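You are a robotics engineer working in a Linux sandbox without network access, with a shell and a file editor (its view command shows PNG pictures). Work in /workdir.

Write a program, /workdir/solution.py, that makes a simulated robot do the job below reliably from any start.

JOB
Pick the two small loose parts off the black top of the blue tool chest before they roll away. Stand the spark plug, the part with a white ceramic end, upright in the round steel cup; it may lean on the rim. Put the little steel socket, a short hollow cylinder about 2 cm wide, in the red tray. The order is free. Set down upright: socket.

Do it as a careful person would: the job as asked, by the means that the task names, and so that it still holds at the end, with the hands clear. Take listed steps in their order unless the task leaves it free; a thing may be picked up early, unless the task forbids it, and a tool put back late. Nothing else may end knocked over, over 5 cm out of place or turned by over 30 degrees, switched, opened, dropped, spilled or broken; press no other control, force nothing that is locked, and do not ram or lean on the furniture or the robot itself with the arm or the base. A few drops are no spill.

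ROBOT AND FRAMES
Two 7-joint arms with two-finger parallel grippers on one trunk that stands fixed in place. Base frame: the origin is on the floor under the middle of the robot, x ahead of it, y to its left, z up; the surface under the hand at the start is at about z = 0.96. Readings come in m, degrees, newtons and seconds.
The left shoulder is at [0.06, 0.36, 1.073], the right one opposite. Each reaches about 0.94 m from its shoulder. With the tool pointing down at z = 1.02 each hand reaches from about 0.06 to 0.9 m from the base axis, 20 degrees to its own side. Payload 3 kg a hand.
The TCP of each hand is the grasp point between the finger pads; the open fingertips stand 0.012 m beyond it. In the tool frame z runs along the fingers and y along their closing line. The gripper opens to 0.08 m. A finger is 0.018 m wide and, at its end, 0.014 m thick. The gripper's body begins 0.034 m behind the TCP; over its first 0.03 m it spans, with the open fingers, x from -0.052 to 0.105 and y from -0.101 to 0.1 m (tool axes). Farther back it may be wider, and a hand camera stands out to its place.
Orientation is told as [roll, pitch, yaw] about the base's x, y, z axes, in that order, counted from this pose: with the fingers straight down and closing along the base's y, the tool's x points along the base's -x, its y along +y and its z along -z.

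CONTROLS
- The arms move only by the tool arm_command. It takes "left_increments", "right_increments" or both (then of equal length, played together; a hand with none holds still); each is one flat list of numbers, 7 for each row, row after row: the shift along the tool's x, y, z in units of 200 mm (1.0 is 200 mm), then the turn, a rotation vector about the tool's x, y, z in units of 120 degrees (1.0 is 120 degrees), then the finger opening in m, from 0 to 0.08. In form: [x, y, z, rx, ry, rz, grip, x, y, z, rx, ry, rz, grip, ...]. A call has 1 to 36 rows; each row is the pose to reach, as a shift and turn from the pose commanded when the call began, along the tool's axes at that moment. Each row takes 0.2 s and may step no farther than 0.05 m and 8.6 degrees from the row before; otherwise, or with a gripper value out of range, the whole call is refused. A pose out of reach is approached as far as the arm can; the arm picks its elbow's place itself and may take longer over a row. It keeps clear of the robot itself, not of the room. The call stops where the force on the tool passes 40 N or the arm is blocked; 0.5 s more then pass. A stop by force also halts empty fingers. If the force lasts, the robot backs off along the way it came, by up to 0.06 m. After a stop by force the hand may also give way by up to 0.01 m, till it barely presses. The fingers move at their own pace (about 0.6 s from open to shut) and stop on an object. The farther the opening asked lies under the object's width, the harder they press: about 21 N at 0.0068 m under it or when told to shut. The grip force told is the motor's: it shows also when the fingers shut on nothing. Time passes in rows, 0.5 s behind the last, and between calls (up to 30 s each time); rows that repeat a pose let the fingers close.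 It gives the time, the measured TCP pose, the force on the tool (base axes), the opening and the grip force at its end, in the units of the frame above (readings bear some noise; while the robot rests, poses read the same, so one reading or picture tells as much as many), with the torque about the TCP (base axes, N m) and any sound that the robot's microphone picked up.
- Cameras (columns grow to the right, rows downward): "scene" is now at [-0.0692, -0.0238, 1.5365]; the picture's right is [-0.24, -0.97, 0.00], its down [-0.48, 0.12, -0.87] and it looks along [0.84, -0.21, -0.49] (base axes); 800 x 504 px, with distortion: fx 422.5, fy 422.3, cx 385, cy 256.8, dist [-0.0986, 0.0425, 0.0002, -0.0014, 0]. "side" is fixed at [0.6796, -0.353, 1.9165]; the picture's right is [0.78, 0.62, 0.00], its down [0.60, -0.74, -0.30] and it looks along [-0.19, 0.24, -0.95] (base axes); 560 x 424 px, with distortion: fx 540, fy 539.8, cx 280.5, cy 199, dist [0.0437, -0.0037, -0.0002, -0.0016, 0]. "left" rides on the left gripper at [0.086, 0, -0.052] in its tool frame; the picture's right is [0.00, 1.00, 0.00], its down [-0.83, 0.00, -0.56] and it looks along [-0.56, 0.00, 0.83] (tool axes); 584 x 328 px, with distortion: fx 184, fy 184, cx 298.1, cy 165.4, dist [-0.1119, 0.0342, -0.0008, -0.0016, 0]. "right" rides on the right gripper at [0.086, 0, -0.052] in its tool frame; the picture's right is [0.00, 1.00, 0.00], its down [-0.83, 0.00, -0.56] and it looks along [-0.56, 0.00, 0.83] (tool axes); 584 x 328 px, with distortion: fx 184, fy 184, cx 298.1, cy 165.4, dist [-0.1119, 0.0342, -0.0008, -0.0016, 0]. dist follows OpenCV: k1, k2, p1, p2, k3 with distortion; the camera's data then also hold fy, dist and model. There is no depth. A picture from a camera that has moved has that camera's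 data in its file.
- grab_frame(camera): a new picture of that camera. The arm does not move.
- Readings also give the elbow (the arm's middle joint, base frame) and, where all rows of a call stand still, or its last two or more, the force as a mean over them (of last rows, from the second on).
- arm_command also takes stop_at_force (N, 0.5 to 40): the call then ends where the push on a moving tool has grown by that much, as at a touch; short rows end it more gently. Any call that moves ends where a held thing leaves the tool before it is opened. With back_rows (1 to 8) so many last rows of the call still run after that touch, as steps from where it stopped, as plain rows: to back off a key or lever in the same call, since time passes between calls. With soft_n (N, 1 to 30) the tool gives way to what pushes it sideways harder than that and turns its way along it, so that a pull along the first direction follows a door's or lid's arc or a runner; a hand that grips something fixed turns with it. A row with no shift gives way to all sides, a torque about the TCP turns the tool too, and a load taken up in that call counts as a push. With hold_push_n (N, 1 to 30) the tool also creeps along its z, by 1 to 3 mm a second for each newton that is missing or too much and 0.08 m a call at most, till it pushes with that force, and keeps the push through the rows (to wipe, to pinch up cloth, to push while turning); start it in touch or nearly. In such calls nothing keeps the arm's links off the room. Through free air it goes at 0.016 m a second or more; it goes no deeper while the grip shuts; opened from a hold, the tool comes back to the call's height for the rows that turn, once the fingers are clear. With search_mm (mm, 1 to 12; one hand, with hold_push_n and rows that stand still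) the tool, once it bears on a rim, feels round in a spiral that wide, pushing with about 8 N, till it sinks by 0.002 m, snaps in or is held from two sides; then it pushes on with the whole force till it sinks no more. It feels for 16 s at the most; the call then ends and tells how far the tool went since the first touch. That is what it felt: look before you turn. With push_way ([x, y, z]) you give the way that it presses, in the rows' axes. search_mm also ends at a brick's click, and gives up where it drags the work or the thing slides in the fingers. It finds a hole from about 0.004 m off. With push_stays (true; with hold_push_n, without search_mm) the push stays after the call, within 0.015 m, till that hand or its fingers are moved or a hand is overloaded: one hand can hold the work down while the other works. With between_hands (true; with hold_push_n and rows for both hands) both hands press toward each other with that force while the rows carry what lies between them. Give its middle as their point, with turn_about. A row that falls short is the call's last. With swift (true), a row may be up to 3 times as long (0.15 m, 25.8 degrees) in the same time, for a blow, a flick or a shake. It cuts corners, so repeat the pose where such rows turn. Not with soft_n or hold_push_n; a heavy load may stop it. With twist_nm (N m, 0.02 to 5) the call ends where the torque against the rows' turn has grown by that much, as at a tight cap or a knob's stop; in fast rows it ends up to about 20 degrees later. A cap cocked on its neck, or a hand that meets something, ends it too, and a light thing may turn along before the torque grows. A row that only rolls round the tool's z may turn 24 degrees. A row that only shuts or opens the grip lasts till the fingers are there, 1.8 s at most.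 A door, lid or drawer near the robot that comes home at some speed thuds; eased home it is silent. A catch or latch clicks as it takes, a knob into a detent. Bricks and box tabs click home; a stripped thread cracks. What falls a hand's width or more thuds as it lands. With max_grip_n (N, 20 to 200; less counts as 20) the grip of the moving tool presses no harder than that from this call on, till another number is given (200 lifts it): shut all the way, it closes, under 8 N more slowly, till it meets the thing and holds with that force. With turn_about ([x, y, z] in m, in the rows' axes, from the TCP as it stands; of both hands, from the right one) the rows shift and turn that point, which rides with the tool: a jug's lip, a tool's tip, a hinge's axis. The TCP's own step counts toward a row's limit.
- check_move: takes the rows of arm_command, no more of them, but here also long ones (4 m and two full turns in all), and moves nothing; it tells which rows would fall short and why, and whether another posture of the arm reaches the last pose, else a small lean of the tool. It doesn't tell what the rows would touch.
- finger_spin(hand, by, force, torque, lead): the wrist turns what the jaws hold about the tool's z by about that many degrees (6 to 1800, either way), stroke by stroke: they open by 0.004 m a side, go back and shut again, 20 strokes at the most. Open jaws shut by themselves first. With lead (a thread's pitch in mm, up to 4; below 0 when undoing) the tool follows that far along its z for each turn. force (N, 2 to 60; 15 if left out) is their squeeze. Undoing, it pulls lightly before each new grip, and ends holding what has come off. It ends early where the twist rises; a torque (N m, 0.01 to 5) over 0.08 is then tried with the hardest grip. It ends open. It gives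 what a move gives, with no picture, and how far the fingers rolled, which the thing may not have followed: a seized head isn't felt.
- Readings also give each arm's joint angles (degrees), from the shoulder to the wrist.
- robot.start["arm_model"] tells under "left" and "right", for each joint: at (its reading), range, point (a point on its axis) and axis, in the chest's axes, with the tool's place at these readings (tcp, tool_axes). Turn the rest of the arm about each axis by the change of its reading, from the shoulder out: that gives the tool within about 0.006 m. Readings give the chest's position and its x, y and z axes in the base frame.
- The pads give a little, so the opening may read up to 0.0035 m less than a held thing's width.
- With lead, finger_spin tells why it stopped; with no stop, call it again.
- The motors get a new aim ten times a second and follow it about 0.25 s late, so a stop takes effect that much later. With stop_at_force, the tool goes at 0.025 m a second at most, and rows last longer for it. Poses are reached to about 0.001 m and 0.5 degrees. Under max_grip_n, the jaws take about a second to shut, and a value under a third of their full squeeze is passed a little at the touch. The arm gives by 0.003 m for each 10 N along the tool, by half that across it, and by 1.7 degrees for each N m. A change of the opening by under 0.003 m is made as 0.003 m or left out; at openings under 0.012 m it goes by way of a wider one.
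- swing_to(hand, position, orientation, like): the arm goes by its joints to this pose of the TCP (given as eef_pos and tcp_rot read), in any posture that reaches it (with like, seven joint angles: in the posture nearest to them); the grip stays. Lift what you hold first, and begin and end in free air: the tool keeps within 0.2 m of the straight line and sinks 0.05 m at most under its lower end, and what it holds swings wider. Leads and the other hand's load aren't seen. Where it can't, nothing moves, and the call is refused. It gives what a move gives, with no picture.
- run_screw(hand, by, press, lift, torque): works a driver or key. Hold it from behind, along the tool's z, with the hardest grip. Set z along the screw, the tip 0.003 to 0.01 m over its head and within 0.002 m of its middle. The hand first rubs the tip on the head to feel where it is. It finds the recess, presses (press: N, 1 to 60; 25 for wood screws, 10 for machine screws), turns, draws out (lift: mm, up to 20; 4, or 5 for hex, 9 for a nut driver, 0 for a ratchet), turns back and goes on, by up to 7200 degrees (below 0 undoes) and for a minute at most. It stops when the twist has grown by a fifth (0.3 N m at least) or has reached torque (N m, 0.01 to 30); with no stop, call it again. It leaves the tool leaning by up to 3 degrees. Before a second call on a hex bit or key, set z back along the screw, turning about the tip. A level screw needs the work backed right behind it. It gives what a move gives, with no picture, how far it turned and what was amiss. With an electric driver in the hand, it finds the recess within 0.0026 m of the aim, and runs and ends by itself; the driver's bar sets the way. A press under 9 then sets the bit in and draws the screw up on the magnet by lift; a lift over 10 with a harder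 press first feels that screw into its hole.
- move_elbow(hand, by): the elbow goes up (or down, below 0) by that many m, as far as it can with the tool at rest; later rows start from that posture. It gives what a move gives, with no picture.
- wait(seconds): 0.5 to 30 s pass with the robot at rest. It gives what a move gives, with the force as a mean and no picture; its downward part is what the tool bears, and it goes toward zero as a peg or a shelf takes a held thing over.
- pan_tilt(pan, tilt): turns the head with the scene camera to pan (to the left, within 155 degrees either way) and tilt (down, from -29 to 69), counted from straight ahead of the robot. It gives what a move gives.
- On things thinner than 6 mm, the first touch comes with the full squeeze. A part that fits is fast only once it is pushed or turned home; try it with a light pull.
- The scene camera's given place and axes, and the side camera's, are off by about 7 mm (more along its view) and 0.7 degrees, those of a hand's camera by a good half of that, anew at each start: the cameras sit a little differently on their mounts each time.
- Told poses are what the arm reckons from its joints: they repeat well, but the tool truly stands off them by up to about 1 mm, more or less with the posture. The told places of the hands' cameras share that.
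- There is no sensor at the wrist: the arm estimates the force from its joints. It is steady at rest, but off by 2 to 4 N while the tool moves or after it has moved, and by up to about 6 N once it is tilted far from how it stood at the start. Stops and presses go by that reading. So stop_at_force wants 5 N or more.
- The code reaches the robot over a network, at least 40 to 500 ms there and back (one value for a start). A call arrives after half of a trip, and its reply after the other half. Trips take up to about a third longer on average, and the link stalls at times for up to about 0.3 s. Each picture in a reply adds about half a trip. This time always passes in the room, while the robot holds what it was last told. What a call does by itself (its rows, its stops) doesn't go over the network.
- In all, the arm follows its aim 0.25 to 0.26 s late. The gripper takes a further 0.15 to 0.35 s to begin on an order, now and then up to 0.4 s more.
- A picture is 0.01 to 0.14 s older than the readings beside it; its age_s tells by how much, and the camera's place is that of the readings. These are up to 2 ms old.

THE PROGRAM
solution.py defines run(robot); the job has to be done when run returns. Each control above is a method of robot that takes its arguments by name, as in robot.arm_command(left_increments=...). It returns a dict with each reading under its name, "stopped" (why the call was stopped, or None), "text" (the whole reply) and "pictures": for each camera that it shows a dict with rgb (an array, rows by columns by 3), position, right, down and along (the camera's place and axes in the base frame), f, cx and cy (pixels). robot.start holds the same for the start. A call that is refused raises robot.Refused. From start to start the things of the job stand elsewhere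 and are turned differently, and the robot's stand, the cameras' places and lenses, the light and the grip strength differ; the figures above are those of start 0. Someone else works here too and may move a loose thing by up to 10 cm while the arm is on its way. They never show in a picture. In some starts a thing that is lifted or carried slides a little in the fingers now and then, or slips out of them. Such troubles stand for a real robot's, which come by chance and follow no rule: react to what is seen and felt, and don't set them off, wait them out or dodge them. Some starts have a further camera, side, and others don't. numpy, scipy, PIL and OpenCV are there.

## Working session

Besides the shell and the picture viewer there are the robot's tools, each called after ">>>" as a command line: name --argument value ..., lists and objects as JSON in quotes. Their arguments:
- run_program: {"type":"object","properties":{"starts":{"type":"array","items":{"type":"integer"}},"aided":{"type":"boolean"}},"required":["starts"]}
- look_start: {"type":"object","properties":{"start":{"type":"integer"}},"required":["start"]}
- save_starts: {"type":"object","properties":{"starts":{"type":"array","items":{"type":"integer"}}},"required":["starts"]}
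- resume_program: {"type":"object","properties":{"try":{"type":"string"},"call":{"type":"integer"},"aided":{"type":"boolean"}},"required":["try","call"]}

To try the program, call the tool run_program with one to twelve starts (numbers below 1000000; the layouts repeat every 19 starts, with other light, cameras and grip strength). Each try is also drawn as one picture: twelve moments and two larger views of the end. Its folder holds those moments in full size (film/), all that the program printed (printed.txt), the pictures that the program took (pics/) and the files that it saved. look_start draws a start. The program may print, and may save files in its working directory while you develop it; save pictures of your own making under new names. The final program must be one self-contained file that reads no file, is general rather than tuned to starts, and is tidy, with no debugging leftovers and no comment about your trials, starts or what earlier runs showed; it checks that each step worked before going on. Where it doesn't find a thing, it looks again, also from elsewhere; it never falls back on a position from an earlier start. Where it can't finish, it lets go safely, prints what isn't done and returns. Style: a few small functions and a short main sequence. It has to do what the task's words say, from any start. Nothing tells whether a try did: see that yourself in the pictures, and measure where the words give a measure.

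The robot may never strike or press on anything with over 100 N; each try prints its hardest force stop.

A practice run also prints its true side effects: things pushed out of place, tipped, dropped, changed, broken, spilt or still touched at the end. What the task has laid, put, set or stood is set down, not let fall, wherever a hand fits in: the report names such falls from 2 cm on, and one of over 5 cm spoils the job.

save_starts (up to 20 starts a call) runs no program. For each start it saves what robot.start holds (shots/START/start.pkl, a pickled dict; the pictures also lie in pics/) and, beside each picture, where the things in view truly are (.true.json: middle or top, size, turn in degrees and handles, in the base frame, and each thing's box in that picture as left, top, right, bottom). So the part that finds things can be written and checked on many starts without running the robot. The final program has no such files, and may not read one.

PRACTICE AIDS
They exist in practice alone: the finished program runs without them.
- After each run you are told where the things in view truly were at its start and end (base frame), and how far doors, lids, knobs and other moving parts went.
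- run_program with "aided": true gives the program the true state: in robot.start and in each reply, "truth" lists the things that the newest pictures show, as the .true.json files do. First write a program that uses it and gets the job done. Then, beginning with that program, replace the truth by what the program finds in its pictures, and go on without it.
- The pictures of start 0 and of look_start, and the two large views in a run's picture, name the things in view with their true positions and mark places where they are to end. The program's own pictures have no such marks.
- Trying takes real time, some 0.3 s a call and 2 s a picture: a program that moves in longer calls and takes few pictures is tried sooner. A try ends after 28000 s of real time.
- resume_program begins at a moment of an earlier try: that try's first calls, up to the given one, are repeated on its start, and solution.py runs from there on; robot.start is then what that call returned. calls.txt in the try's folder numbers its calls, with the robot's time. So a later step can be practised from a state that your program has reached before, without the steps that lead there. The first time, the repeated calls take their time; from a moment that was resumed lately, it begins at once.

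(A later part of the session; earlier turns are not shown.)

View /workdir/dev/scene0.png

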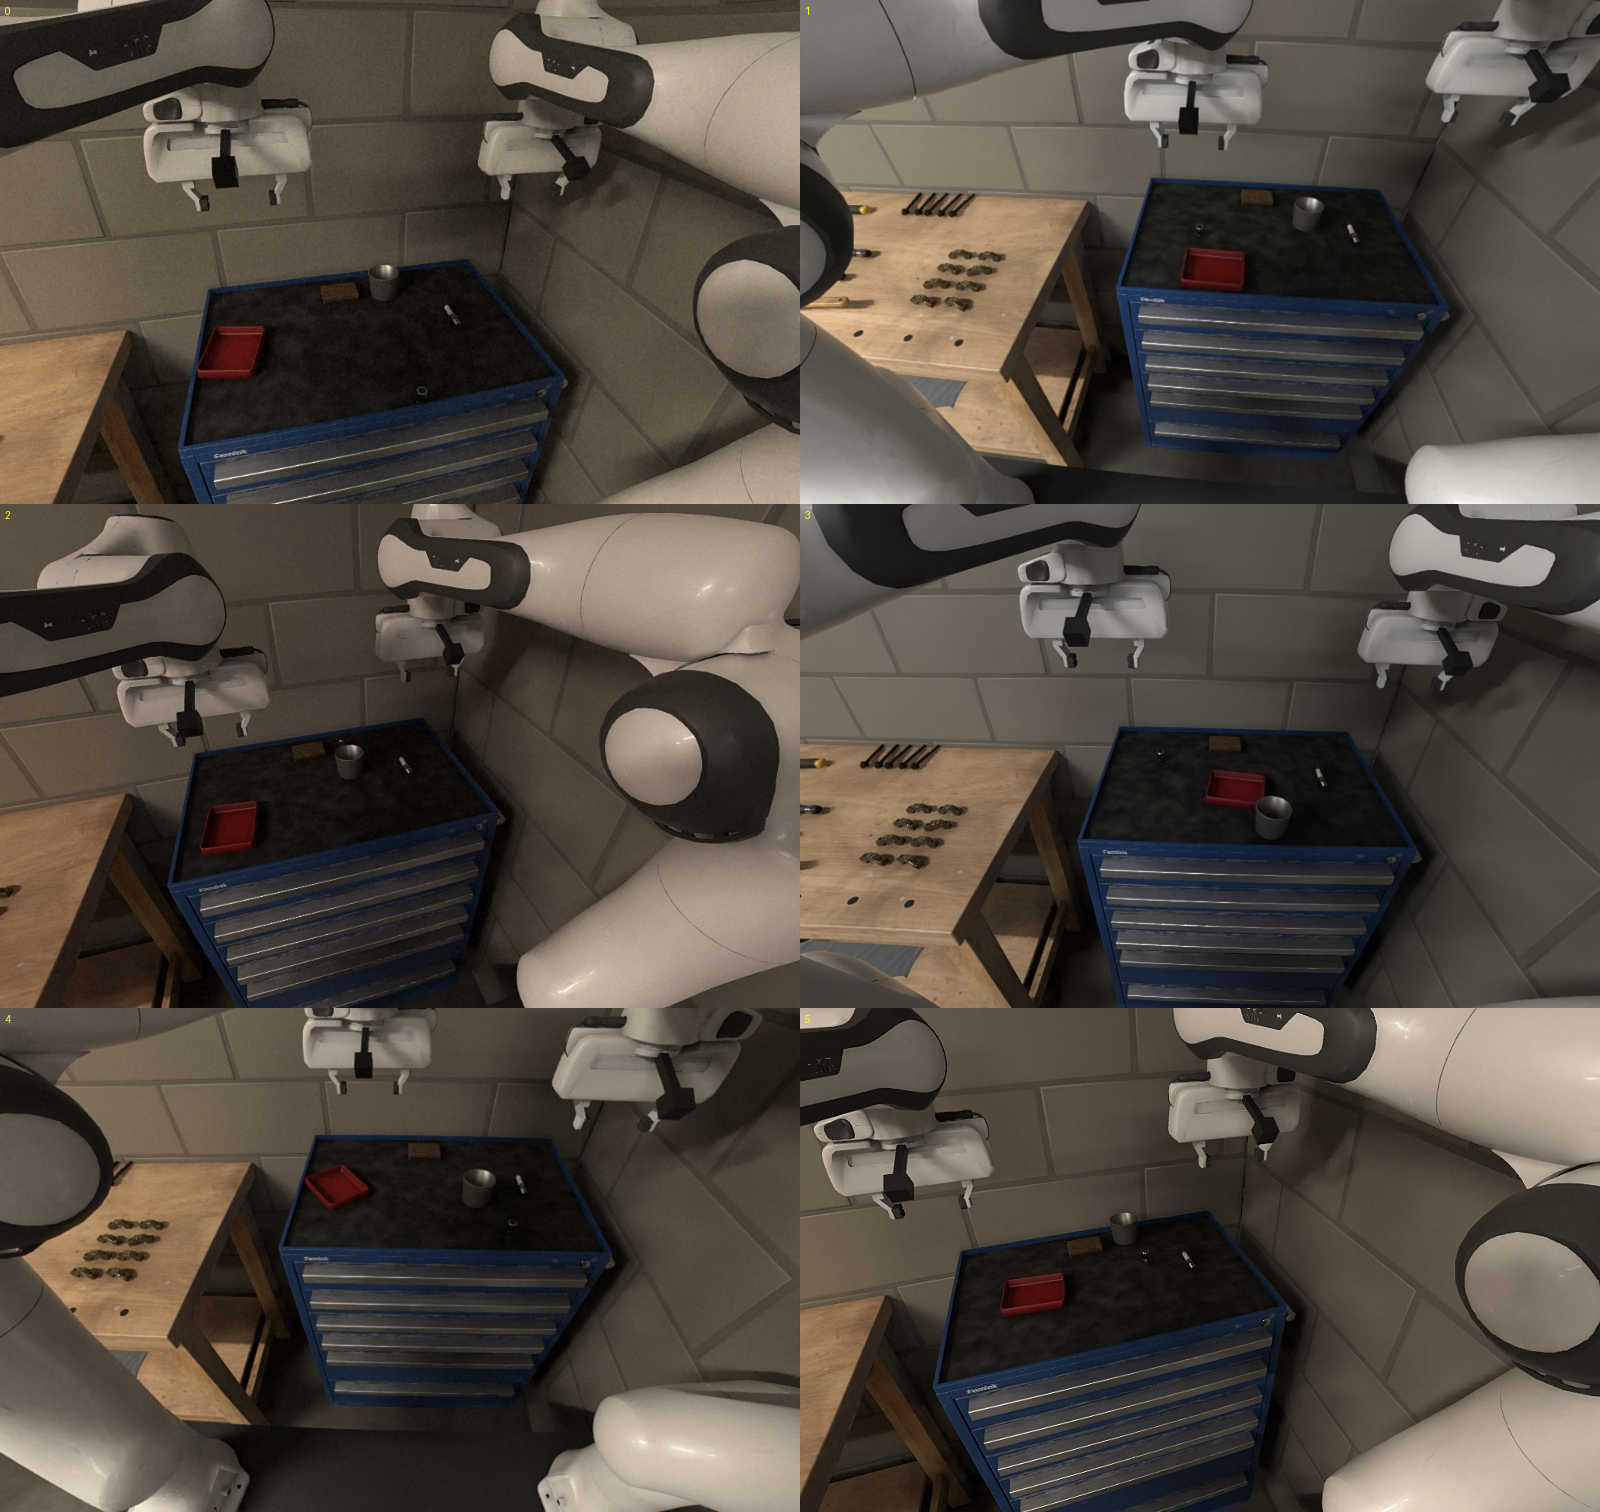

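View /workdir/dev/scene1.png

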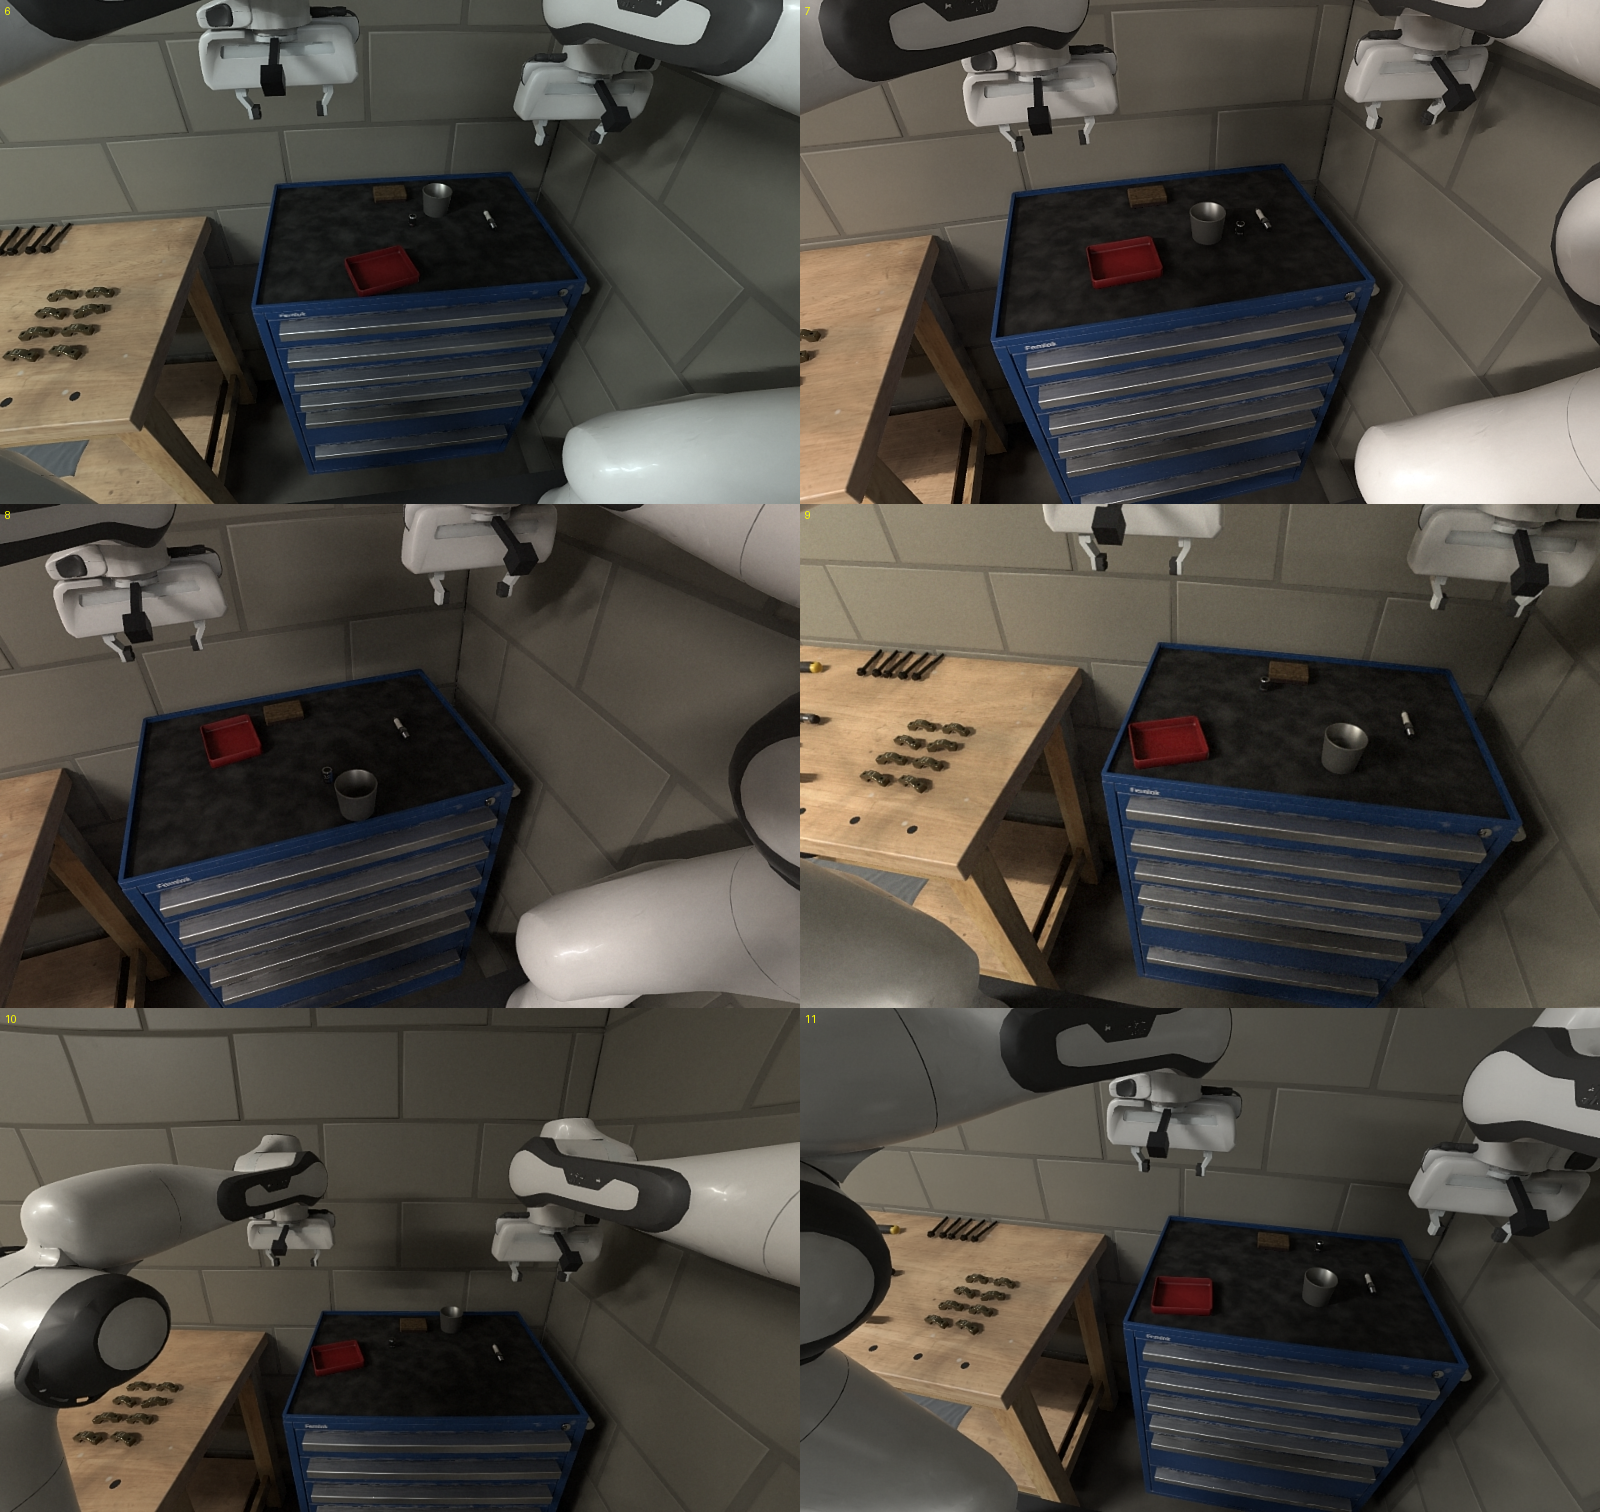

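View /workdir/dev/scene2.png

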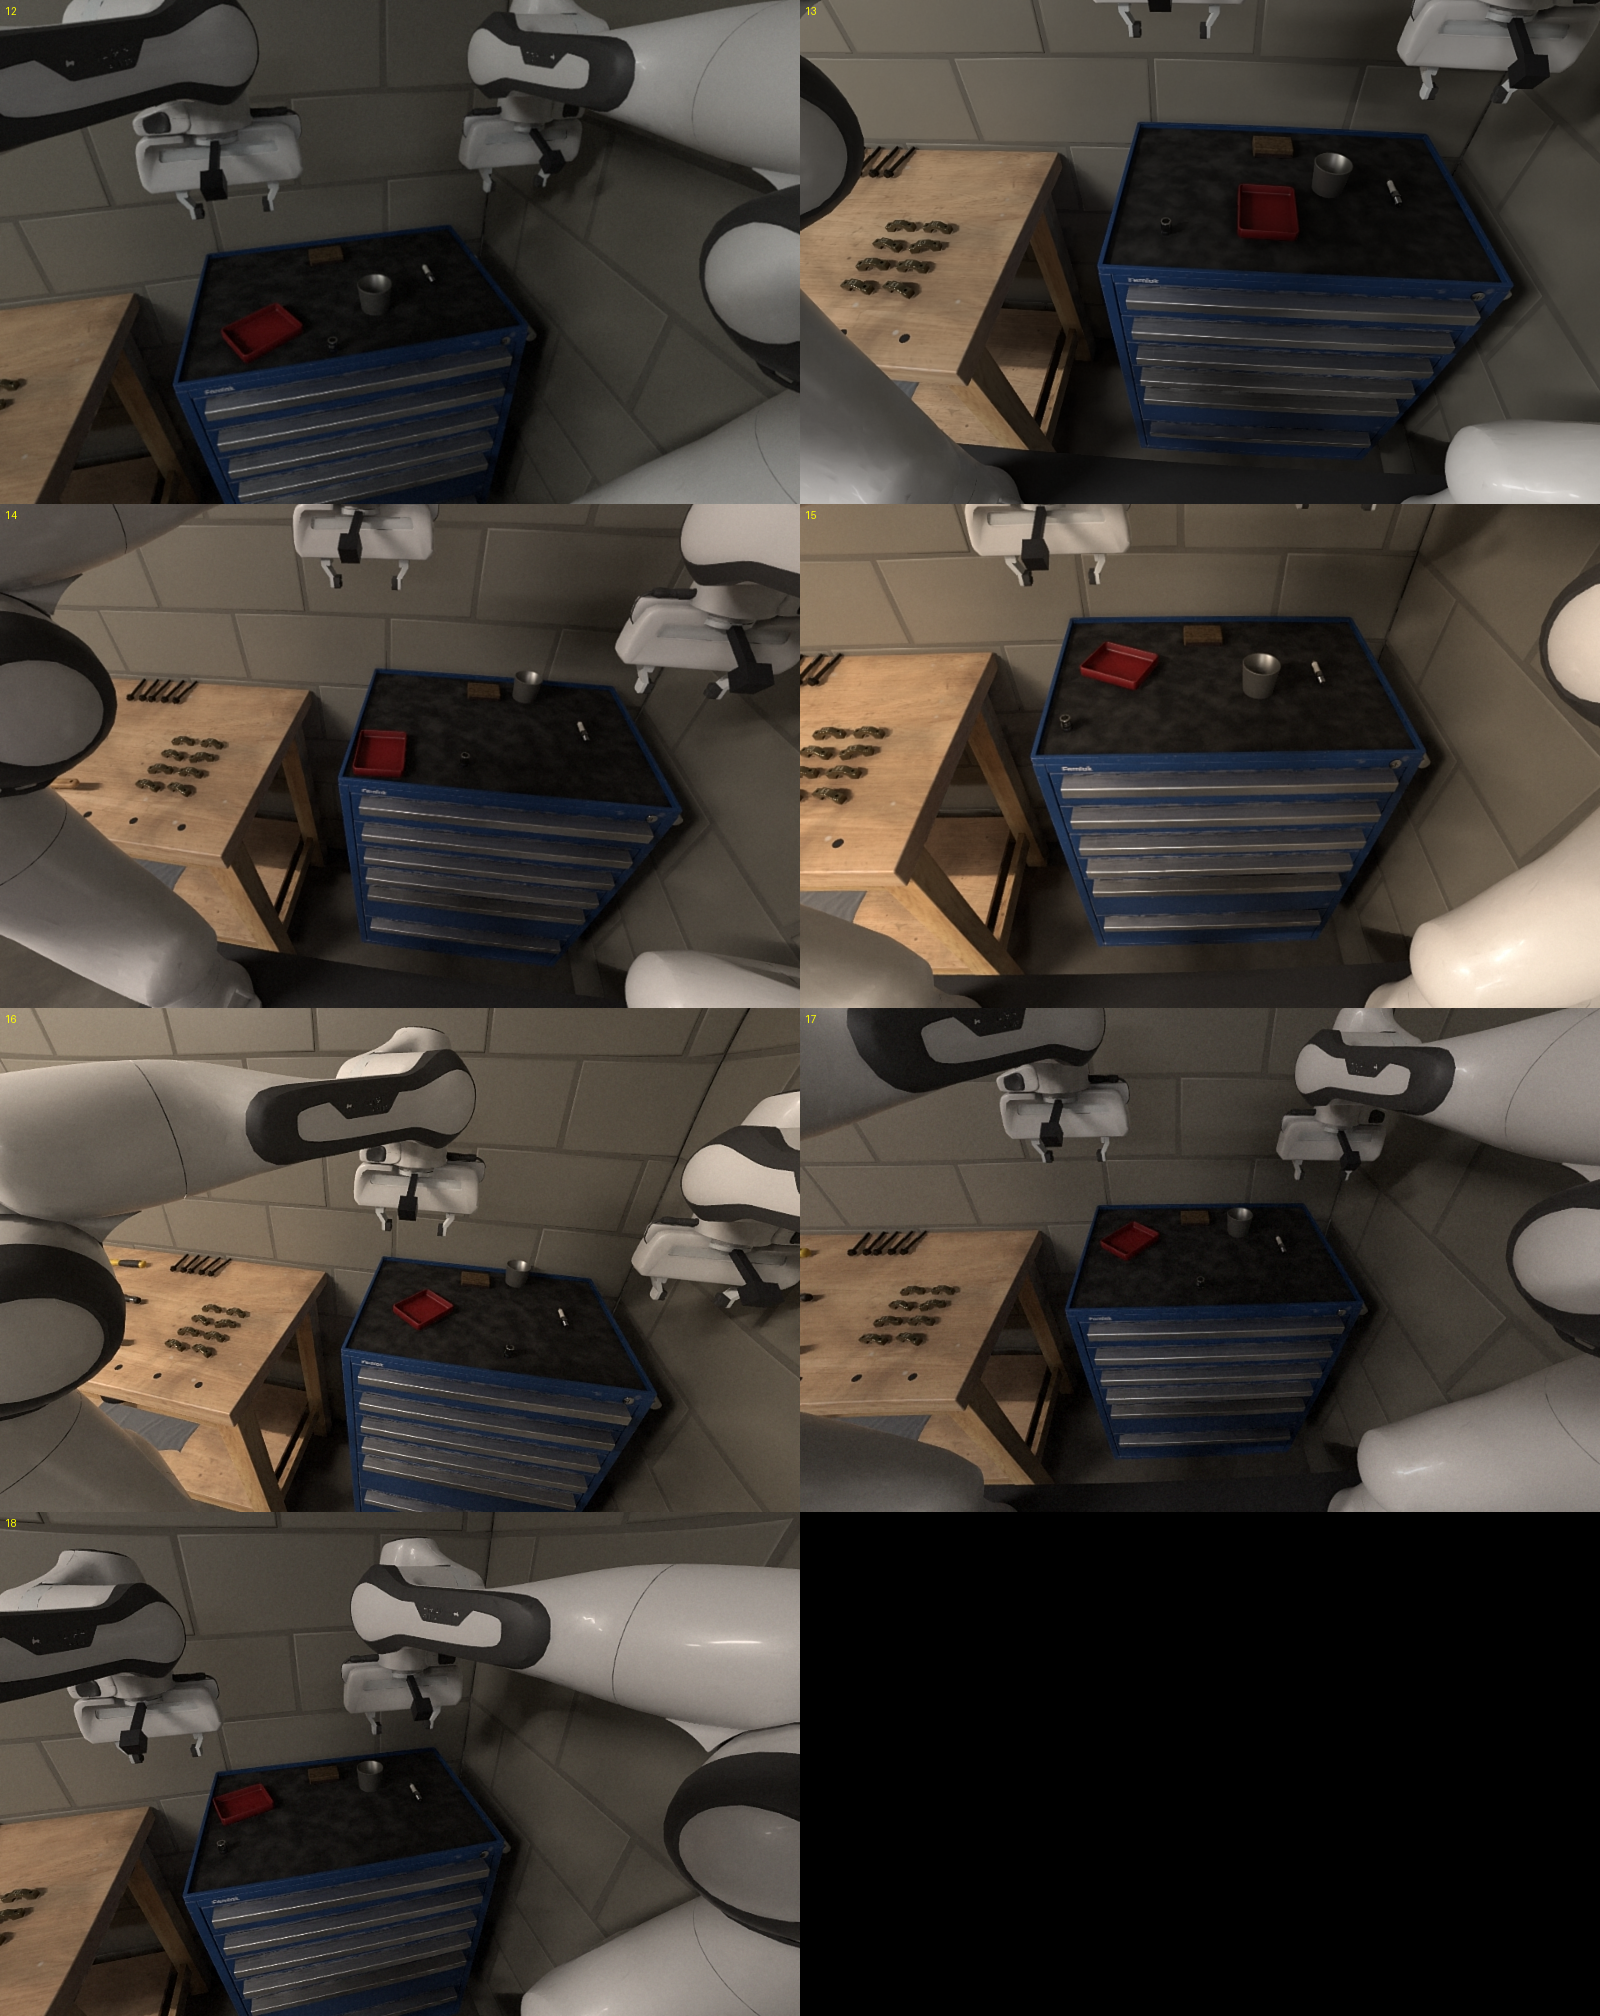

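```bash
cd /workdir; cat > dev/zoom.py <<'E'
import json, numpy as np, cv2
def crop(path,c,r,out=160,gain=None):
    im=cv2.imread(path)
    im=cv2.copyMakeBorder(im,r,r,r,r,cv2.BORDER_CONSTANT)
    x,y=int(c[0]),int(c[1])
    a=im[y:y+2*r,x:x+2*r].astype(float)
    a=255*(a/255)**0.55
    return cv2.resize(a.astype(np.uint8),(out,out),interpolation=cv2.INTER_CUBIC)
rows=[]
for cam in ['scene','side','left','right']:
  for name,r in (('three-eighths drive socket',20),('spark plug',26)):
    row=[]
    for i in range(0,19,2):
        t=[t for t in json.load(open(f'shots/{i}/pics/000_{cam}.true.json'))['things'] if t['name']==name]
        if t:
            b=t[0]['box']; row.append(crop(f'shots/{i}/pics/000_{cam}.png',((b[0]+b[2])/2,(b[1]+b[3])/2),r))
        else: row.append(np.zeros((160,160,3),np.uint8))
    rows.append(np.hstack(row))
cv2.imwrite('dev/z.png',np.vstack(rows))
E
python3 dev/zoom.py; pip list 2>/dev/null | head -50; which gcc g++ clang
```

```text
Traceback (most recent call last):
  File "/workdir/dev/zoom.py", line 16, in <module>
    b=t[0]['box']; row.append(crop(f'shots/{i}/pics/000_{cam}.png',((b[0]+b[2])/2,(b[1]+b[3])/2),r))
      ~~~~^^^^^^^
KeyError: 'box'
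which: no gcc in (/usr/local/sbin:/usr/local/bin:/usr/sbin:/usr/bin:/sbin:/bin)
which: no g++ in (/usr/local/sbin:/usr/local/bin:/usr/sbin:/usr/bin:/sbin:/bin)
which: no clang in (/usr/local/sbin:/usr/local/bin:/usr/sbin:/usr/bin:/sbin:/bin)
```

View /workdir/dev/z.png

```text
The path /workdir/dev/z.png does not exist. Please provide a valid path.
```

```bash
cd /workdir; sed -i "s/if t\['name'\]==name\]/if t['name']==name and 'box' in t]/" dev/zoom.py; python3 dev/zoom.py; python3 -m pip list 2>/dev/null | head -50; python3 --version; python3 -c "import matplotlib"
```

```text
Python 3.13.15Traceback (most recent call last):
  File "<string>", line 1, in <module>
    import matplotlib
ModuleNotFoundError: No module named 'matplotlib'
```

View /workdir/dev/z.png

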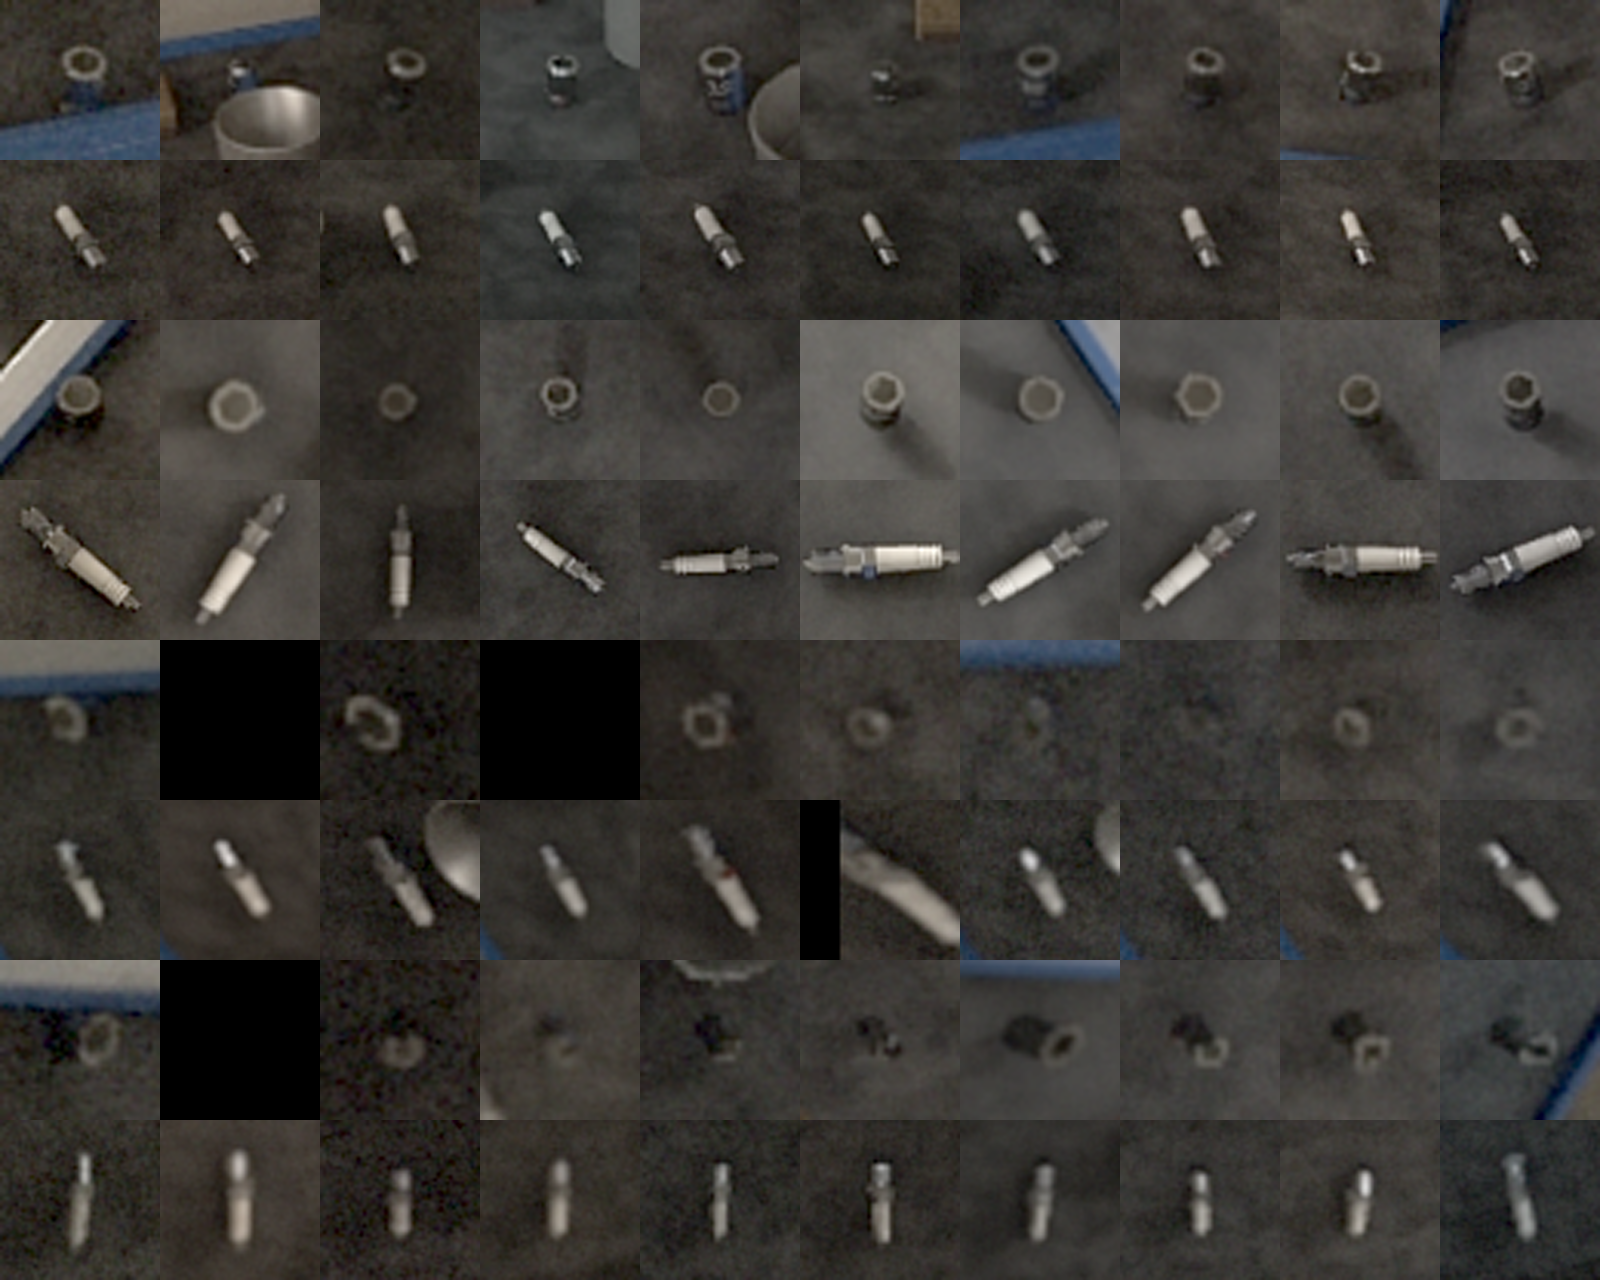

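```bash
cd /workdir; cat > dev/lib.py <<'E'
import json, glob, pickle, numpy as np, cv2
def load_pic(png):
    p=json.load(open(png[:-4]+'.json'))
    for k in ('position','right','down','along','dist'): p[k]=np.array(p[k],float)
    p['rgb']=cv2.imread(png)[:,:,::-1].copy()
    return p
def start(i): return pickle.load(open(f'/workdir/shots/{i}/start.pkl','rb'))
def truth(i):
    th={}
    for f in glob.glob(f'/workdir/shots/{i}/pics/*.true.json'):
        for t in json.load(open(f))['things']: th[t['name']]=t
    return th
def project(p,P):
    d=np.asarray(P,float)-p['position']
    z=d@p['along']; zz=np.maximum(z,1e-6)
    x=d@p['right']/zz; y=d@p['down']/zz
    k1,k2,p1,p2,k3=p['dist']; r2=x*x+y*y
    g=1+k1*r2+k2*r2*r2+k3*r2**3
    u=p['f']*(x*g+2*p1*x*y+p2*(r2+2*x*x))+p['cx']
    v=p['fy']*(y*g+p1*(r2+2*y*y)+2*p2*x*y)+p['cy']
    bad=(z<1e-3)|(r2>4.5)
    return np.stack([np.where(bad,-1e4,u),np.where(bad,-1e4,v)],-1)
def ray(p,uv):
    K=np.array([[p['f'],0,p['cx']],[0,p['fy'],p['cy']],[0,0,1]])
    n=cv2.undistortPointsIter(np.asarray(uv,float).reshape(-1,1,2),K,p['dist'],None,None,(3,50,1e-9)).reshape(-1,2)
    d=n[:,:1]*p['right']+n[:,1:]*p['down']+p['along']
    return d/np.linalg.norm(d,axis=1,keepdims=True)
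def onplane(p,uv,z):
    d=ray(p,uv); return p['position']+d*((z-p['position'][2])/d[:,2])[:,None]
def ortho(p,z,x0,x1,y0,y1,res):
    X,Y=np.meshgrid(np.arange(x1,x0,-res),np.arange(y1,y0,-res),indexing='ij')
    uv=project(p,np.stack([X,Y,np.full_like(X,z)],-1)).astype(np.float32)
    return cv2.remap(p['rgb'],uv[...,0],uv[...,1],cv2.INTER_CUBIC)
def gam(a,g=0.55): return (255*(np.clip(a,0,255)/255.)**g).astype(np.uint8)
def save(f,a): cv2.imwrite(f,np.ascontiguousarray(a[...,::-1]) if a.ndim==3 else a)
E
python3 -c "
import sys; sys.path.insert(0,'dev')
from lib import *
rows=[]
for i in (2,7):
    s=start(i)
    row=[]
    for c in ('scene','side','right'):
        a=gam(ortho(s['pictures'][c],0.965,0.25,1.05,-0.7,0.35,0.002))
        for x in np.arange(0.3,1.05,0.1): cv2.line(a,(0,round((1.05-x)/0.002)),(600,round((1.05-x)/0.002)),(255,255,0),1); cv2.putText(a,'%.1f'%x,(0,round((1.05-x)/0.002)),0,0.4,(255,255,255))
        for y in np.arange(-0.6,0.35,0.1): cv2.line(a,(round((0.35-y)/0.002),0),(round((0.35-y)/0.002),600),(255,255,0),1); cv2.putText(a,'%.1f'%y,(round((0.35-y)/0.002),10),0,0.4,(255,255,255))
        row.append(a)
    rows.append(np.hstack(row))
save('dev/z.png',np.vstack(rows))
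"
```

```text
(no output)
```

View /workdir/dev/z.png

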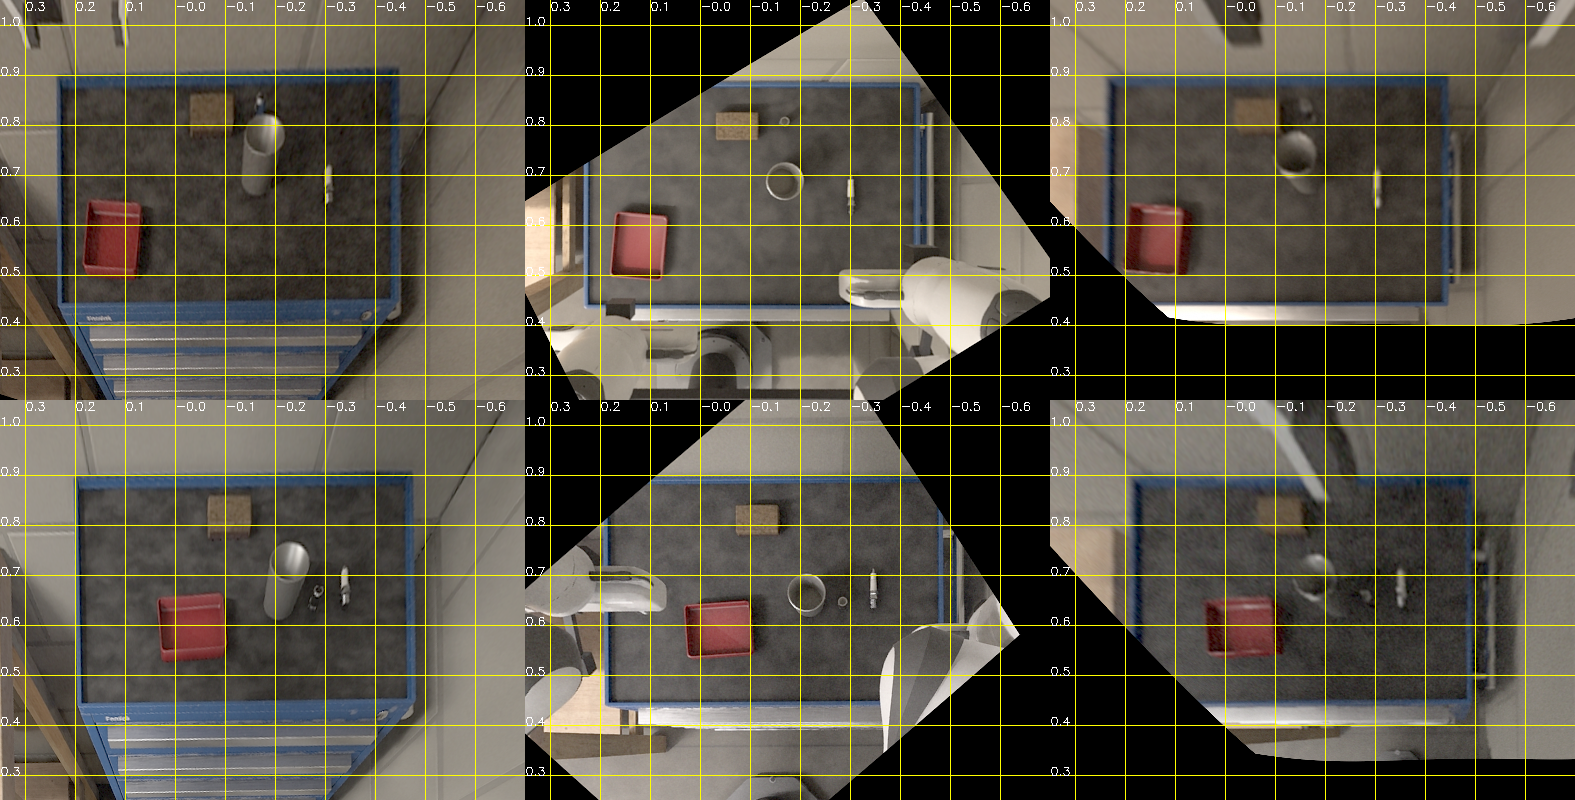

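```bash
cd /workdir; cat > dev/walls.py <<'E'
import sys; sys.path.insert(0,'dev')
from lib import *
import itertools
def samp(p,P):
    uv=project(p,P).astype(np.float32)
    g=np.log(p['rgb'].astype(np.float32).mean(2)+5)
    a=cv2.remap(g,uv[...,0],uv[...,1],cv2.INTER_LINEAR,borderValue=np.nan)
    a=cv2.GaussianBlur(a,(0,0),1.5)-cv2.GaussianBlur(a,(9,9),4)
    return np.clip(a,-0.08,0.08)
for i in (2,3,7,8,12,13):
    s=start(i); t=truth(i)['spark plug']['centre']
    best=[]
    for w in np.arange(0.8,1.3,0.005):
        Z,Y=np.meshgrid(np.arange(1.0,1.25,0.004),np.arange(-0.45,0.5,0.004),indexing='ij')
        P=np.stack([np.full_like(Z,w),Y,Z],-1)
        A=[samp(p,P) for p in s['pictures'].values()]
        best.append((sum(np.nansum(a*b) for a,b in itertools.combinations(A,2)),w))
    bx=sorted(best)[-2:]
    best=[]
    for w in np.arange(-0.9,-0.45,0.005):
        Z,X=np.meshgrid(np.arange(0.5,1.25,0.004),np.arange(0.2,0.95,0.004),indexing='ij')
        P=np.stack([X,np.full_like(Z,w),Z],-1)
        A=[samp(p,P) for p in s['pictures'].values()]
        best.append((sum(np.nansum(a*b) for a,b in itertools.combinations(A,2)),w))
    print(i,t,np.round(bx,3).tolist(),np.round(sorted(best)[-2:],3).tolist())
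E
python3 dev/walls.py
python3 -c "
import sys; sys.path.insert(0,'dev')
from lib import *
a=start(13)['pictures']['scene']['rgb'][0:130,560:800]
b=start(14)['pictures']['scene']['rgb'][80:210,560:800]
c=start(0)['pictures']['scene']['rgb'][90:220,110:350]
d=start(8)['pictures']['scene']['rgb'][40:170,20:260]
save('dev/z.png',cv2.resize(gam(np.vstack([np.hstack([a,b]),np.hstack([c,d])]),0.7),None,fx=3,fy=3,interpolation=cv2.INTER_CUBIC))
"
```

```text
2 [0.669, -0.3, 0.969] [[6.92, 0.825], [10.092, 0.835]] [[3.053, -0.505], [3.073, -0.51]]
3 [0.669, -0.3, 0.969] [[14.817, 0.82], [14.852, 0.815]] [[5.794, -0.515], [5.831, -0.54]]
7 [0.669, -0.35, 0.969] [[8.689, 0.835], [9.371, 0.83]] [[5.688, -0.5], [7.427, -0.505]]
8 [0.619, -0.3, 0.969] [[1.811, 0.805], [3.068, 0.8]] [[4.759, -0.575], [4.798, -0.57]]
12 [0.719, -0.3, 0.969] [[2.382, 0.865], [3.247, 0.88]] [[6.395, -0.525], [6.456, -0.53]]
13 [0.619, -0.35, 0.969] [[7.192, 0.805], [9.252, 0.8]] [[5.41, -0.465], [6.993, -0.47]]
```

View /workdir/dev/z.png

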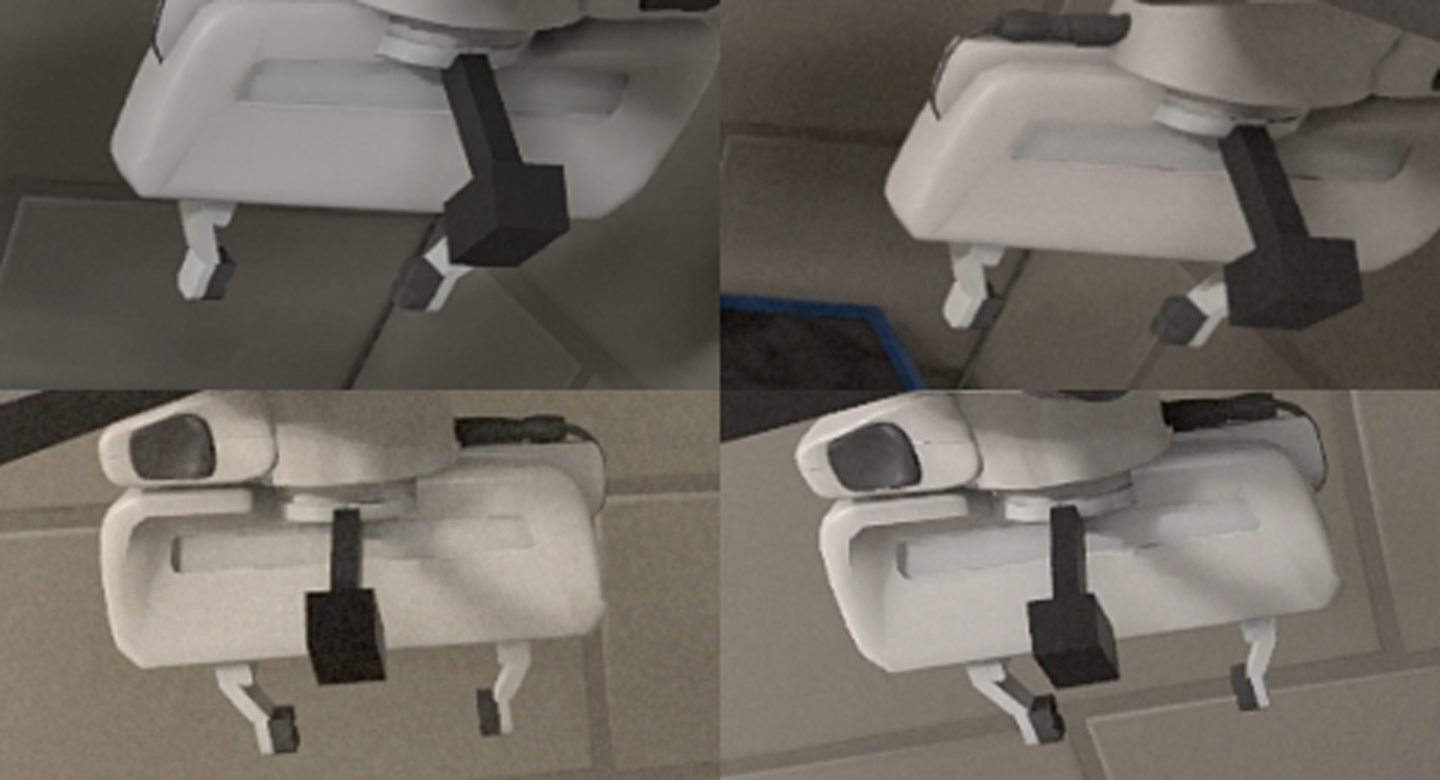

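```bash
cd /workdir; cat > dev/walls.py <<'E'
import sys; sys.path.insert(0,'dev')
from lib import *
import itertools
def samp(p,P,c):
    uv=project(p,P).astype(np.float32)
    g=np.log(p['rgb'].astype(np.float32).mean(2)+5)
    a=cv2.remap(g,uv[...,0],uv[...,1],cv2.INTER_LINEAR,borderValue=np.nan)
    d=P-p['position']
    for z in (1.03,0.96,0.8,0.6):
        t=(z-p['position'][2])/d[...,2]; Q=p['position']+d*t[...,None]
        a[(np.abs(Q[...,0]-c[0])<0.25)&(np.abs(Q[...,1]-c[1])<0.38)&(t>0)&(t<1.3)]=np.nan
    a=cv2.GaussianBlur(a,(5,5),1.0)-cv2.GaussianBlur(a,(13,13),4)
    return np.clip(a,-0.05,0.05)
for i in (2,3,7,8,12,13,15,16):
    s=start(i); t=truth(i)['spark plug']['centre']; c=(t[0]-0.009,t[1]+0.2)
    best=[]
    for w in np.arange(c[0]+0.22,1.4,0.005):
        Z,Y=np.meshgrid(np.arange(0.7,1.25,0.004),np.arange(-0.45,0.5,0.004),indexing='ij')
        P=np.stack([np.full_like(Z,w),Y,Z],-1)
        A=[samp(p,P,c) for p in s['pictures'].values()]
        best.append((sum(np.nansum(a*b) for a,b in itertools.combinations(A,2)),w-c[0]))
    bx=sorted(best)[-2:]
    best=[]
    for w in np.arange(-0.95,c[1]-0.33,0.005):
        Z,X=np.meshgrid(np.arange(0.4,1.25,0.004),np.arange(0.2,0.95,0.004),indexing='ij')
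        P=np.stack([X,np.full_like(Z,w),Z],-1)
        A=[samp(p,P,c) for p in s['pictures'].values()]
        best.append((sum(np.nansum(a*b) for a,b in itertools.combinations(A,2)),w-c[1]))
    print(i,t,np.round(bx,3).tolist(),np.round(sorted(best)[-2:],3).tolist())
E
python3 dev/walls.py
```

```text
2 [0.669, -0.3, 0.969] [[2.982, 0.245], [2.984, 0.24]] [[2.204, -0.675], [2.217, -0.67]]
3 [0.669, -0.3, 0.969] [[5.445, 0.245], [6.132, 0.25]] [[3.678, -0.47], [4.061, -0.465]]
7 [0.669, -0.35, 0.969] [[4.935, 0.245], [5.07, 0.24]] [[1.52, -0.39], [1.853, -0.38]]
8 [0.619, -0.3, 0.969] [[3.231, 0.4], [3.28, 0.405]] [[2.156, -0.46], [2.326, -0.485]]
12 [0.719, -0.3, 0.969] [[0.199, 0.305], [0.492, 0.25]] [[2.277, -0.455], [2.287, -0.46]]
13 [0.619, -0.35, 0.969] [[8.031, 0.24], [10.169, 0.235]] [[0.799, -0.345], [0.963, -0.36]]
15 [0.669, -0.3, 0.969] [[1.467, 0.275], [1.772, 0.28]] [[0.83, -0.67], [0.863, -0.665]]
16 [0.719, -0.3, 0.969] [[0.804, 0.25], [2.063, 0.245]] [[1.078, -0.45], [1.484, -0.455]]
```

```bash
cd /workdir; cat > dev/base.py <<'E'
import numpy as np
from scipy.spatial.transform import Rotation as Rot
DOWN = np.diag([-1., 1., -1.])
def ori(yaw=0, pitch=0, roll=0):
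    return Rot.from_euler('xyz', [roll, pitch, yaw], degrees=True).as_matrix() @ DOWN
class Arm:
    def __init__(s, robot):
        s.robot = robot; s.last = robot.start; s.grip = {'left': .08, 'right': .08}
    def pose(s, h):
        r = s.last[h + '_tcp_rot']
        return np.array(s.last[h + '_eef_pos']), ori(r[2], r[1], r[0])
    def move(s, h, *ways, grip=None, step=0.04, **kw):
        if grip is not None: s.grip[h] = grip
        p, R = s.pose(h); path = []
        for q, S in ways:
            q = np.array(q, float); w = Rot.from_matrix(R.T @ S).as_rotvec()
            n = int(max(1, np.ceil(np.linalg.norm(q - p) / step), np.ceil(np.degrees(np.linalg.norm(w)) / 7.5)))
            path += [(p + (q - p) * k / n, R @ Rot.from_rotvec(w * k / n).as_matrix()) for k in range(1, n + 1)]
            p, R = q, S
        for i in range(0, len(path), 36):
            p, R = s.pose(h); rows = []
            for q, S in path[i:i + 36]:
                rows += [*(R.T @ (q - p) / .2), *(Rot.from_matrix(R.T @ S).as_rotvec(degrees=True) / 120), s.grip[h]]
            s.last = s.robot.arm_command(**{h + '_increments': [float(v) for v in rows]}, **kw)
            r = s.last
            print('t', r['t'], h, r[h + '_eef_pos'], r[h + '_tcp_rot'], 'F', r[h + '_wrist_force'], 'gap', r[h + '_finger_gap'], r[h + '_grip_force'], 'q', r[h + '_joint angles'], 'elb', r[h + '_elbow'], r['stopped'], list(r['pictures']))
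            if r['stopped']: break
        return s.last
def thing(r, n):
    return [t for t in r['truth'] if n in t['name']][0]
E
cat dev/base.py > solution.py; cat >> solution.py <<'E'
def run(robot):
    a = Arm(robot); s = robot.start
    plug, cup, sock, tray = (np.array(thing(s, n)['centre']) for n in ('plug', 'cup', 'socket', 'tray'))
    r = a.move('left', ([.42, .45, 1.25], ori()))
    print(r['text']); print(list(r))
    def at(c, z, dx=0): return [c[0] + dx, c[1], z]
    a.move('right', (at(plug, 1.12), ori()))
    a.move('right', (at(plug, 1.04), ori()))
    a.move('right', (at(plug, 1.12), ori()), (at(cup, 1.12), ori()))
    a.move('right', (at(sock, 1.12), ori()))
    a.move('right', (at(sock, 1.04), ori()))
    a.move('right', (at(sock, 1.15), ori(0, 25)))
    a.move('right', (at(tray, 1.12), ori()))
    r = robot.grab_frame(camera='right'); print(r['text']); print(list(r))
    r = robot.check_move(right_increments=[-1.5, 0, 0, 0, 0, 0, .08]); print(r['text']); print({k: v for k, v in r.items() if k != 'pictures'})
    r = robot.pan_tilt(pan=-8, tilt=40); print(r['text']); print(list(r['pictures']))
E
```

```text
(no output)
```

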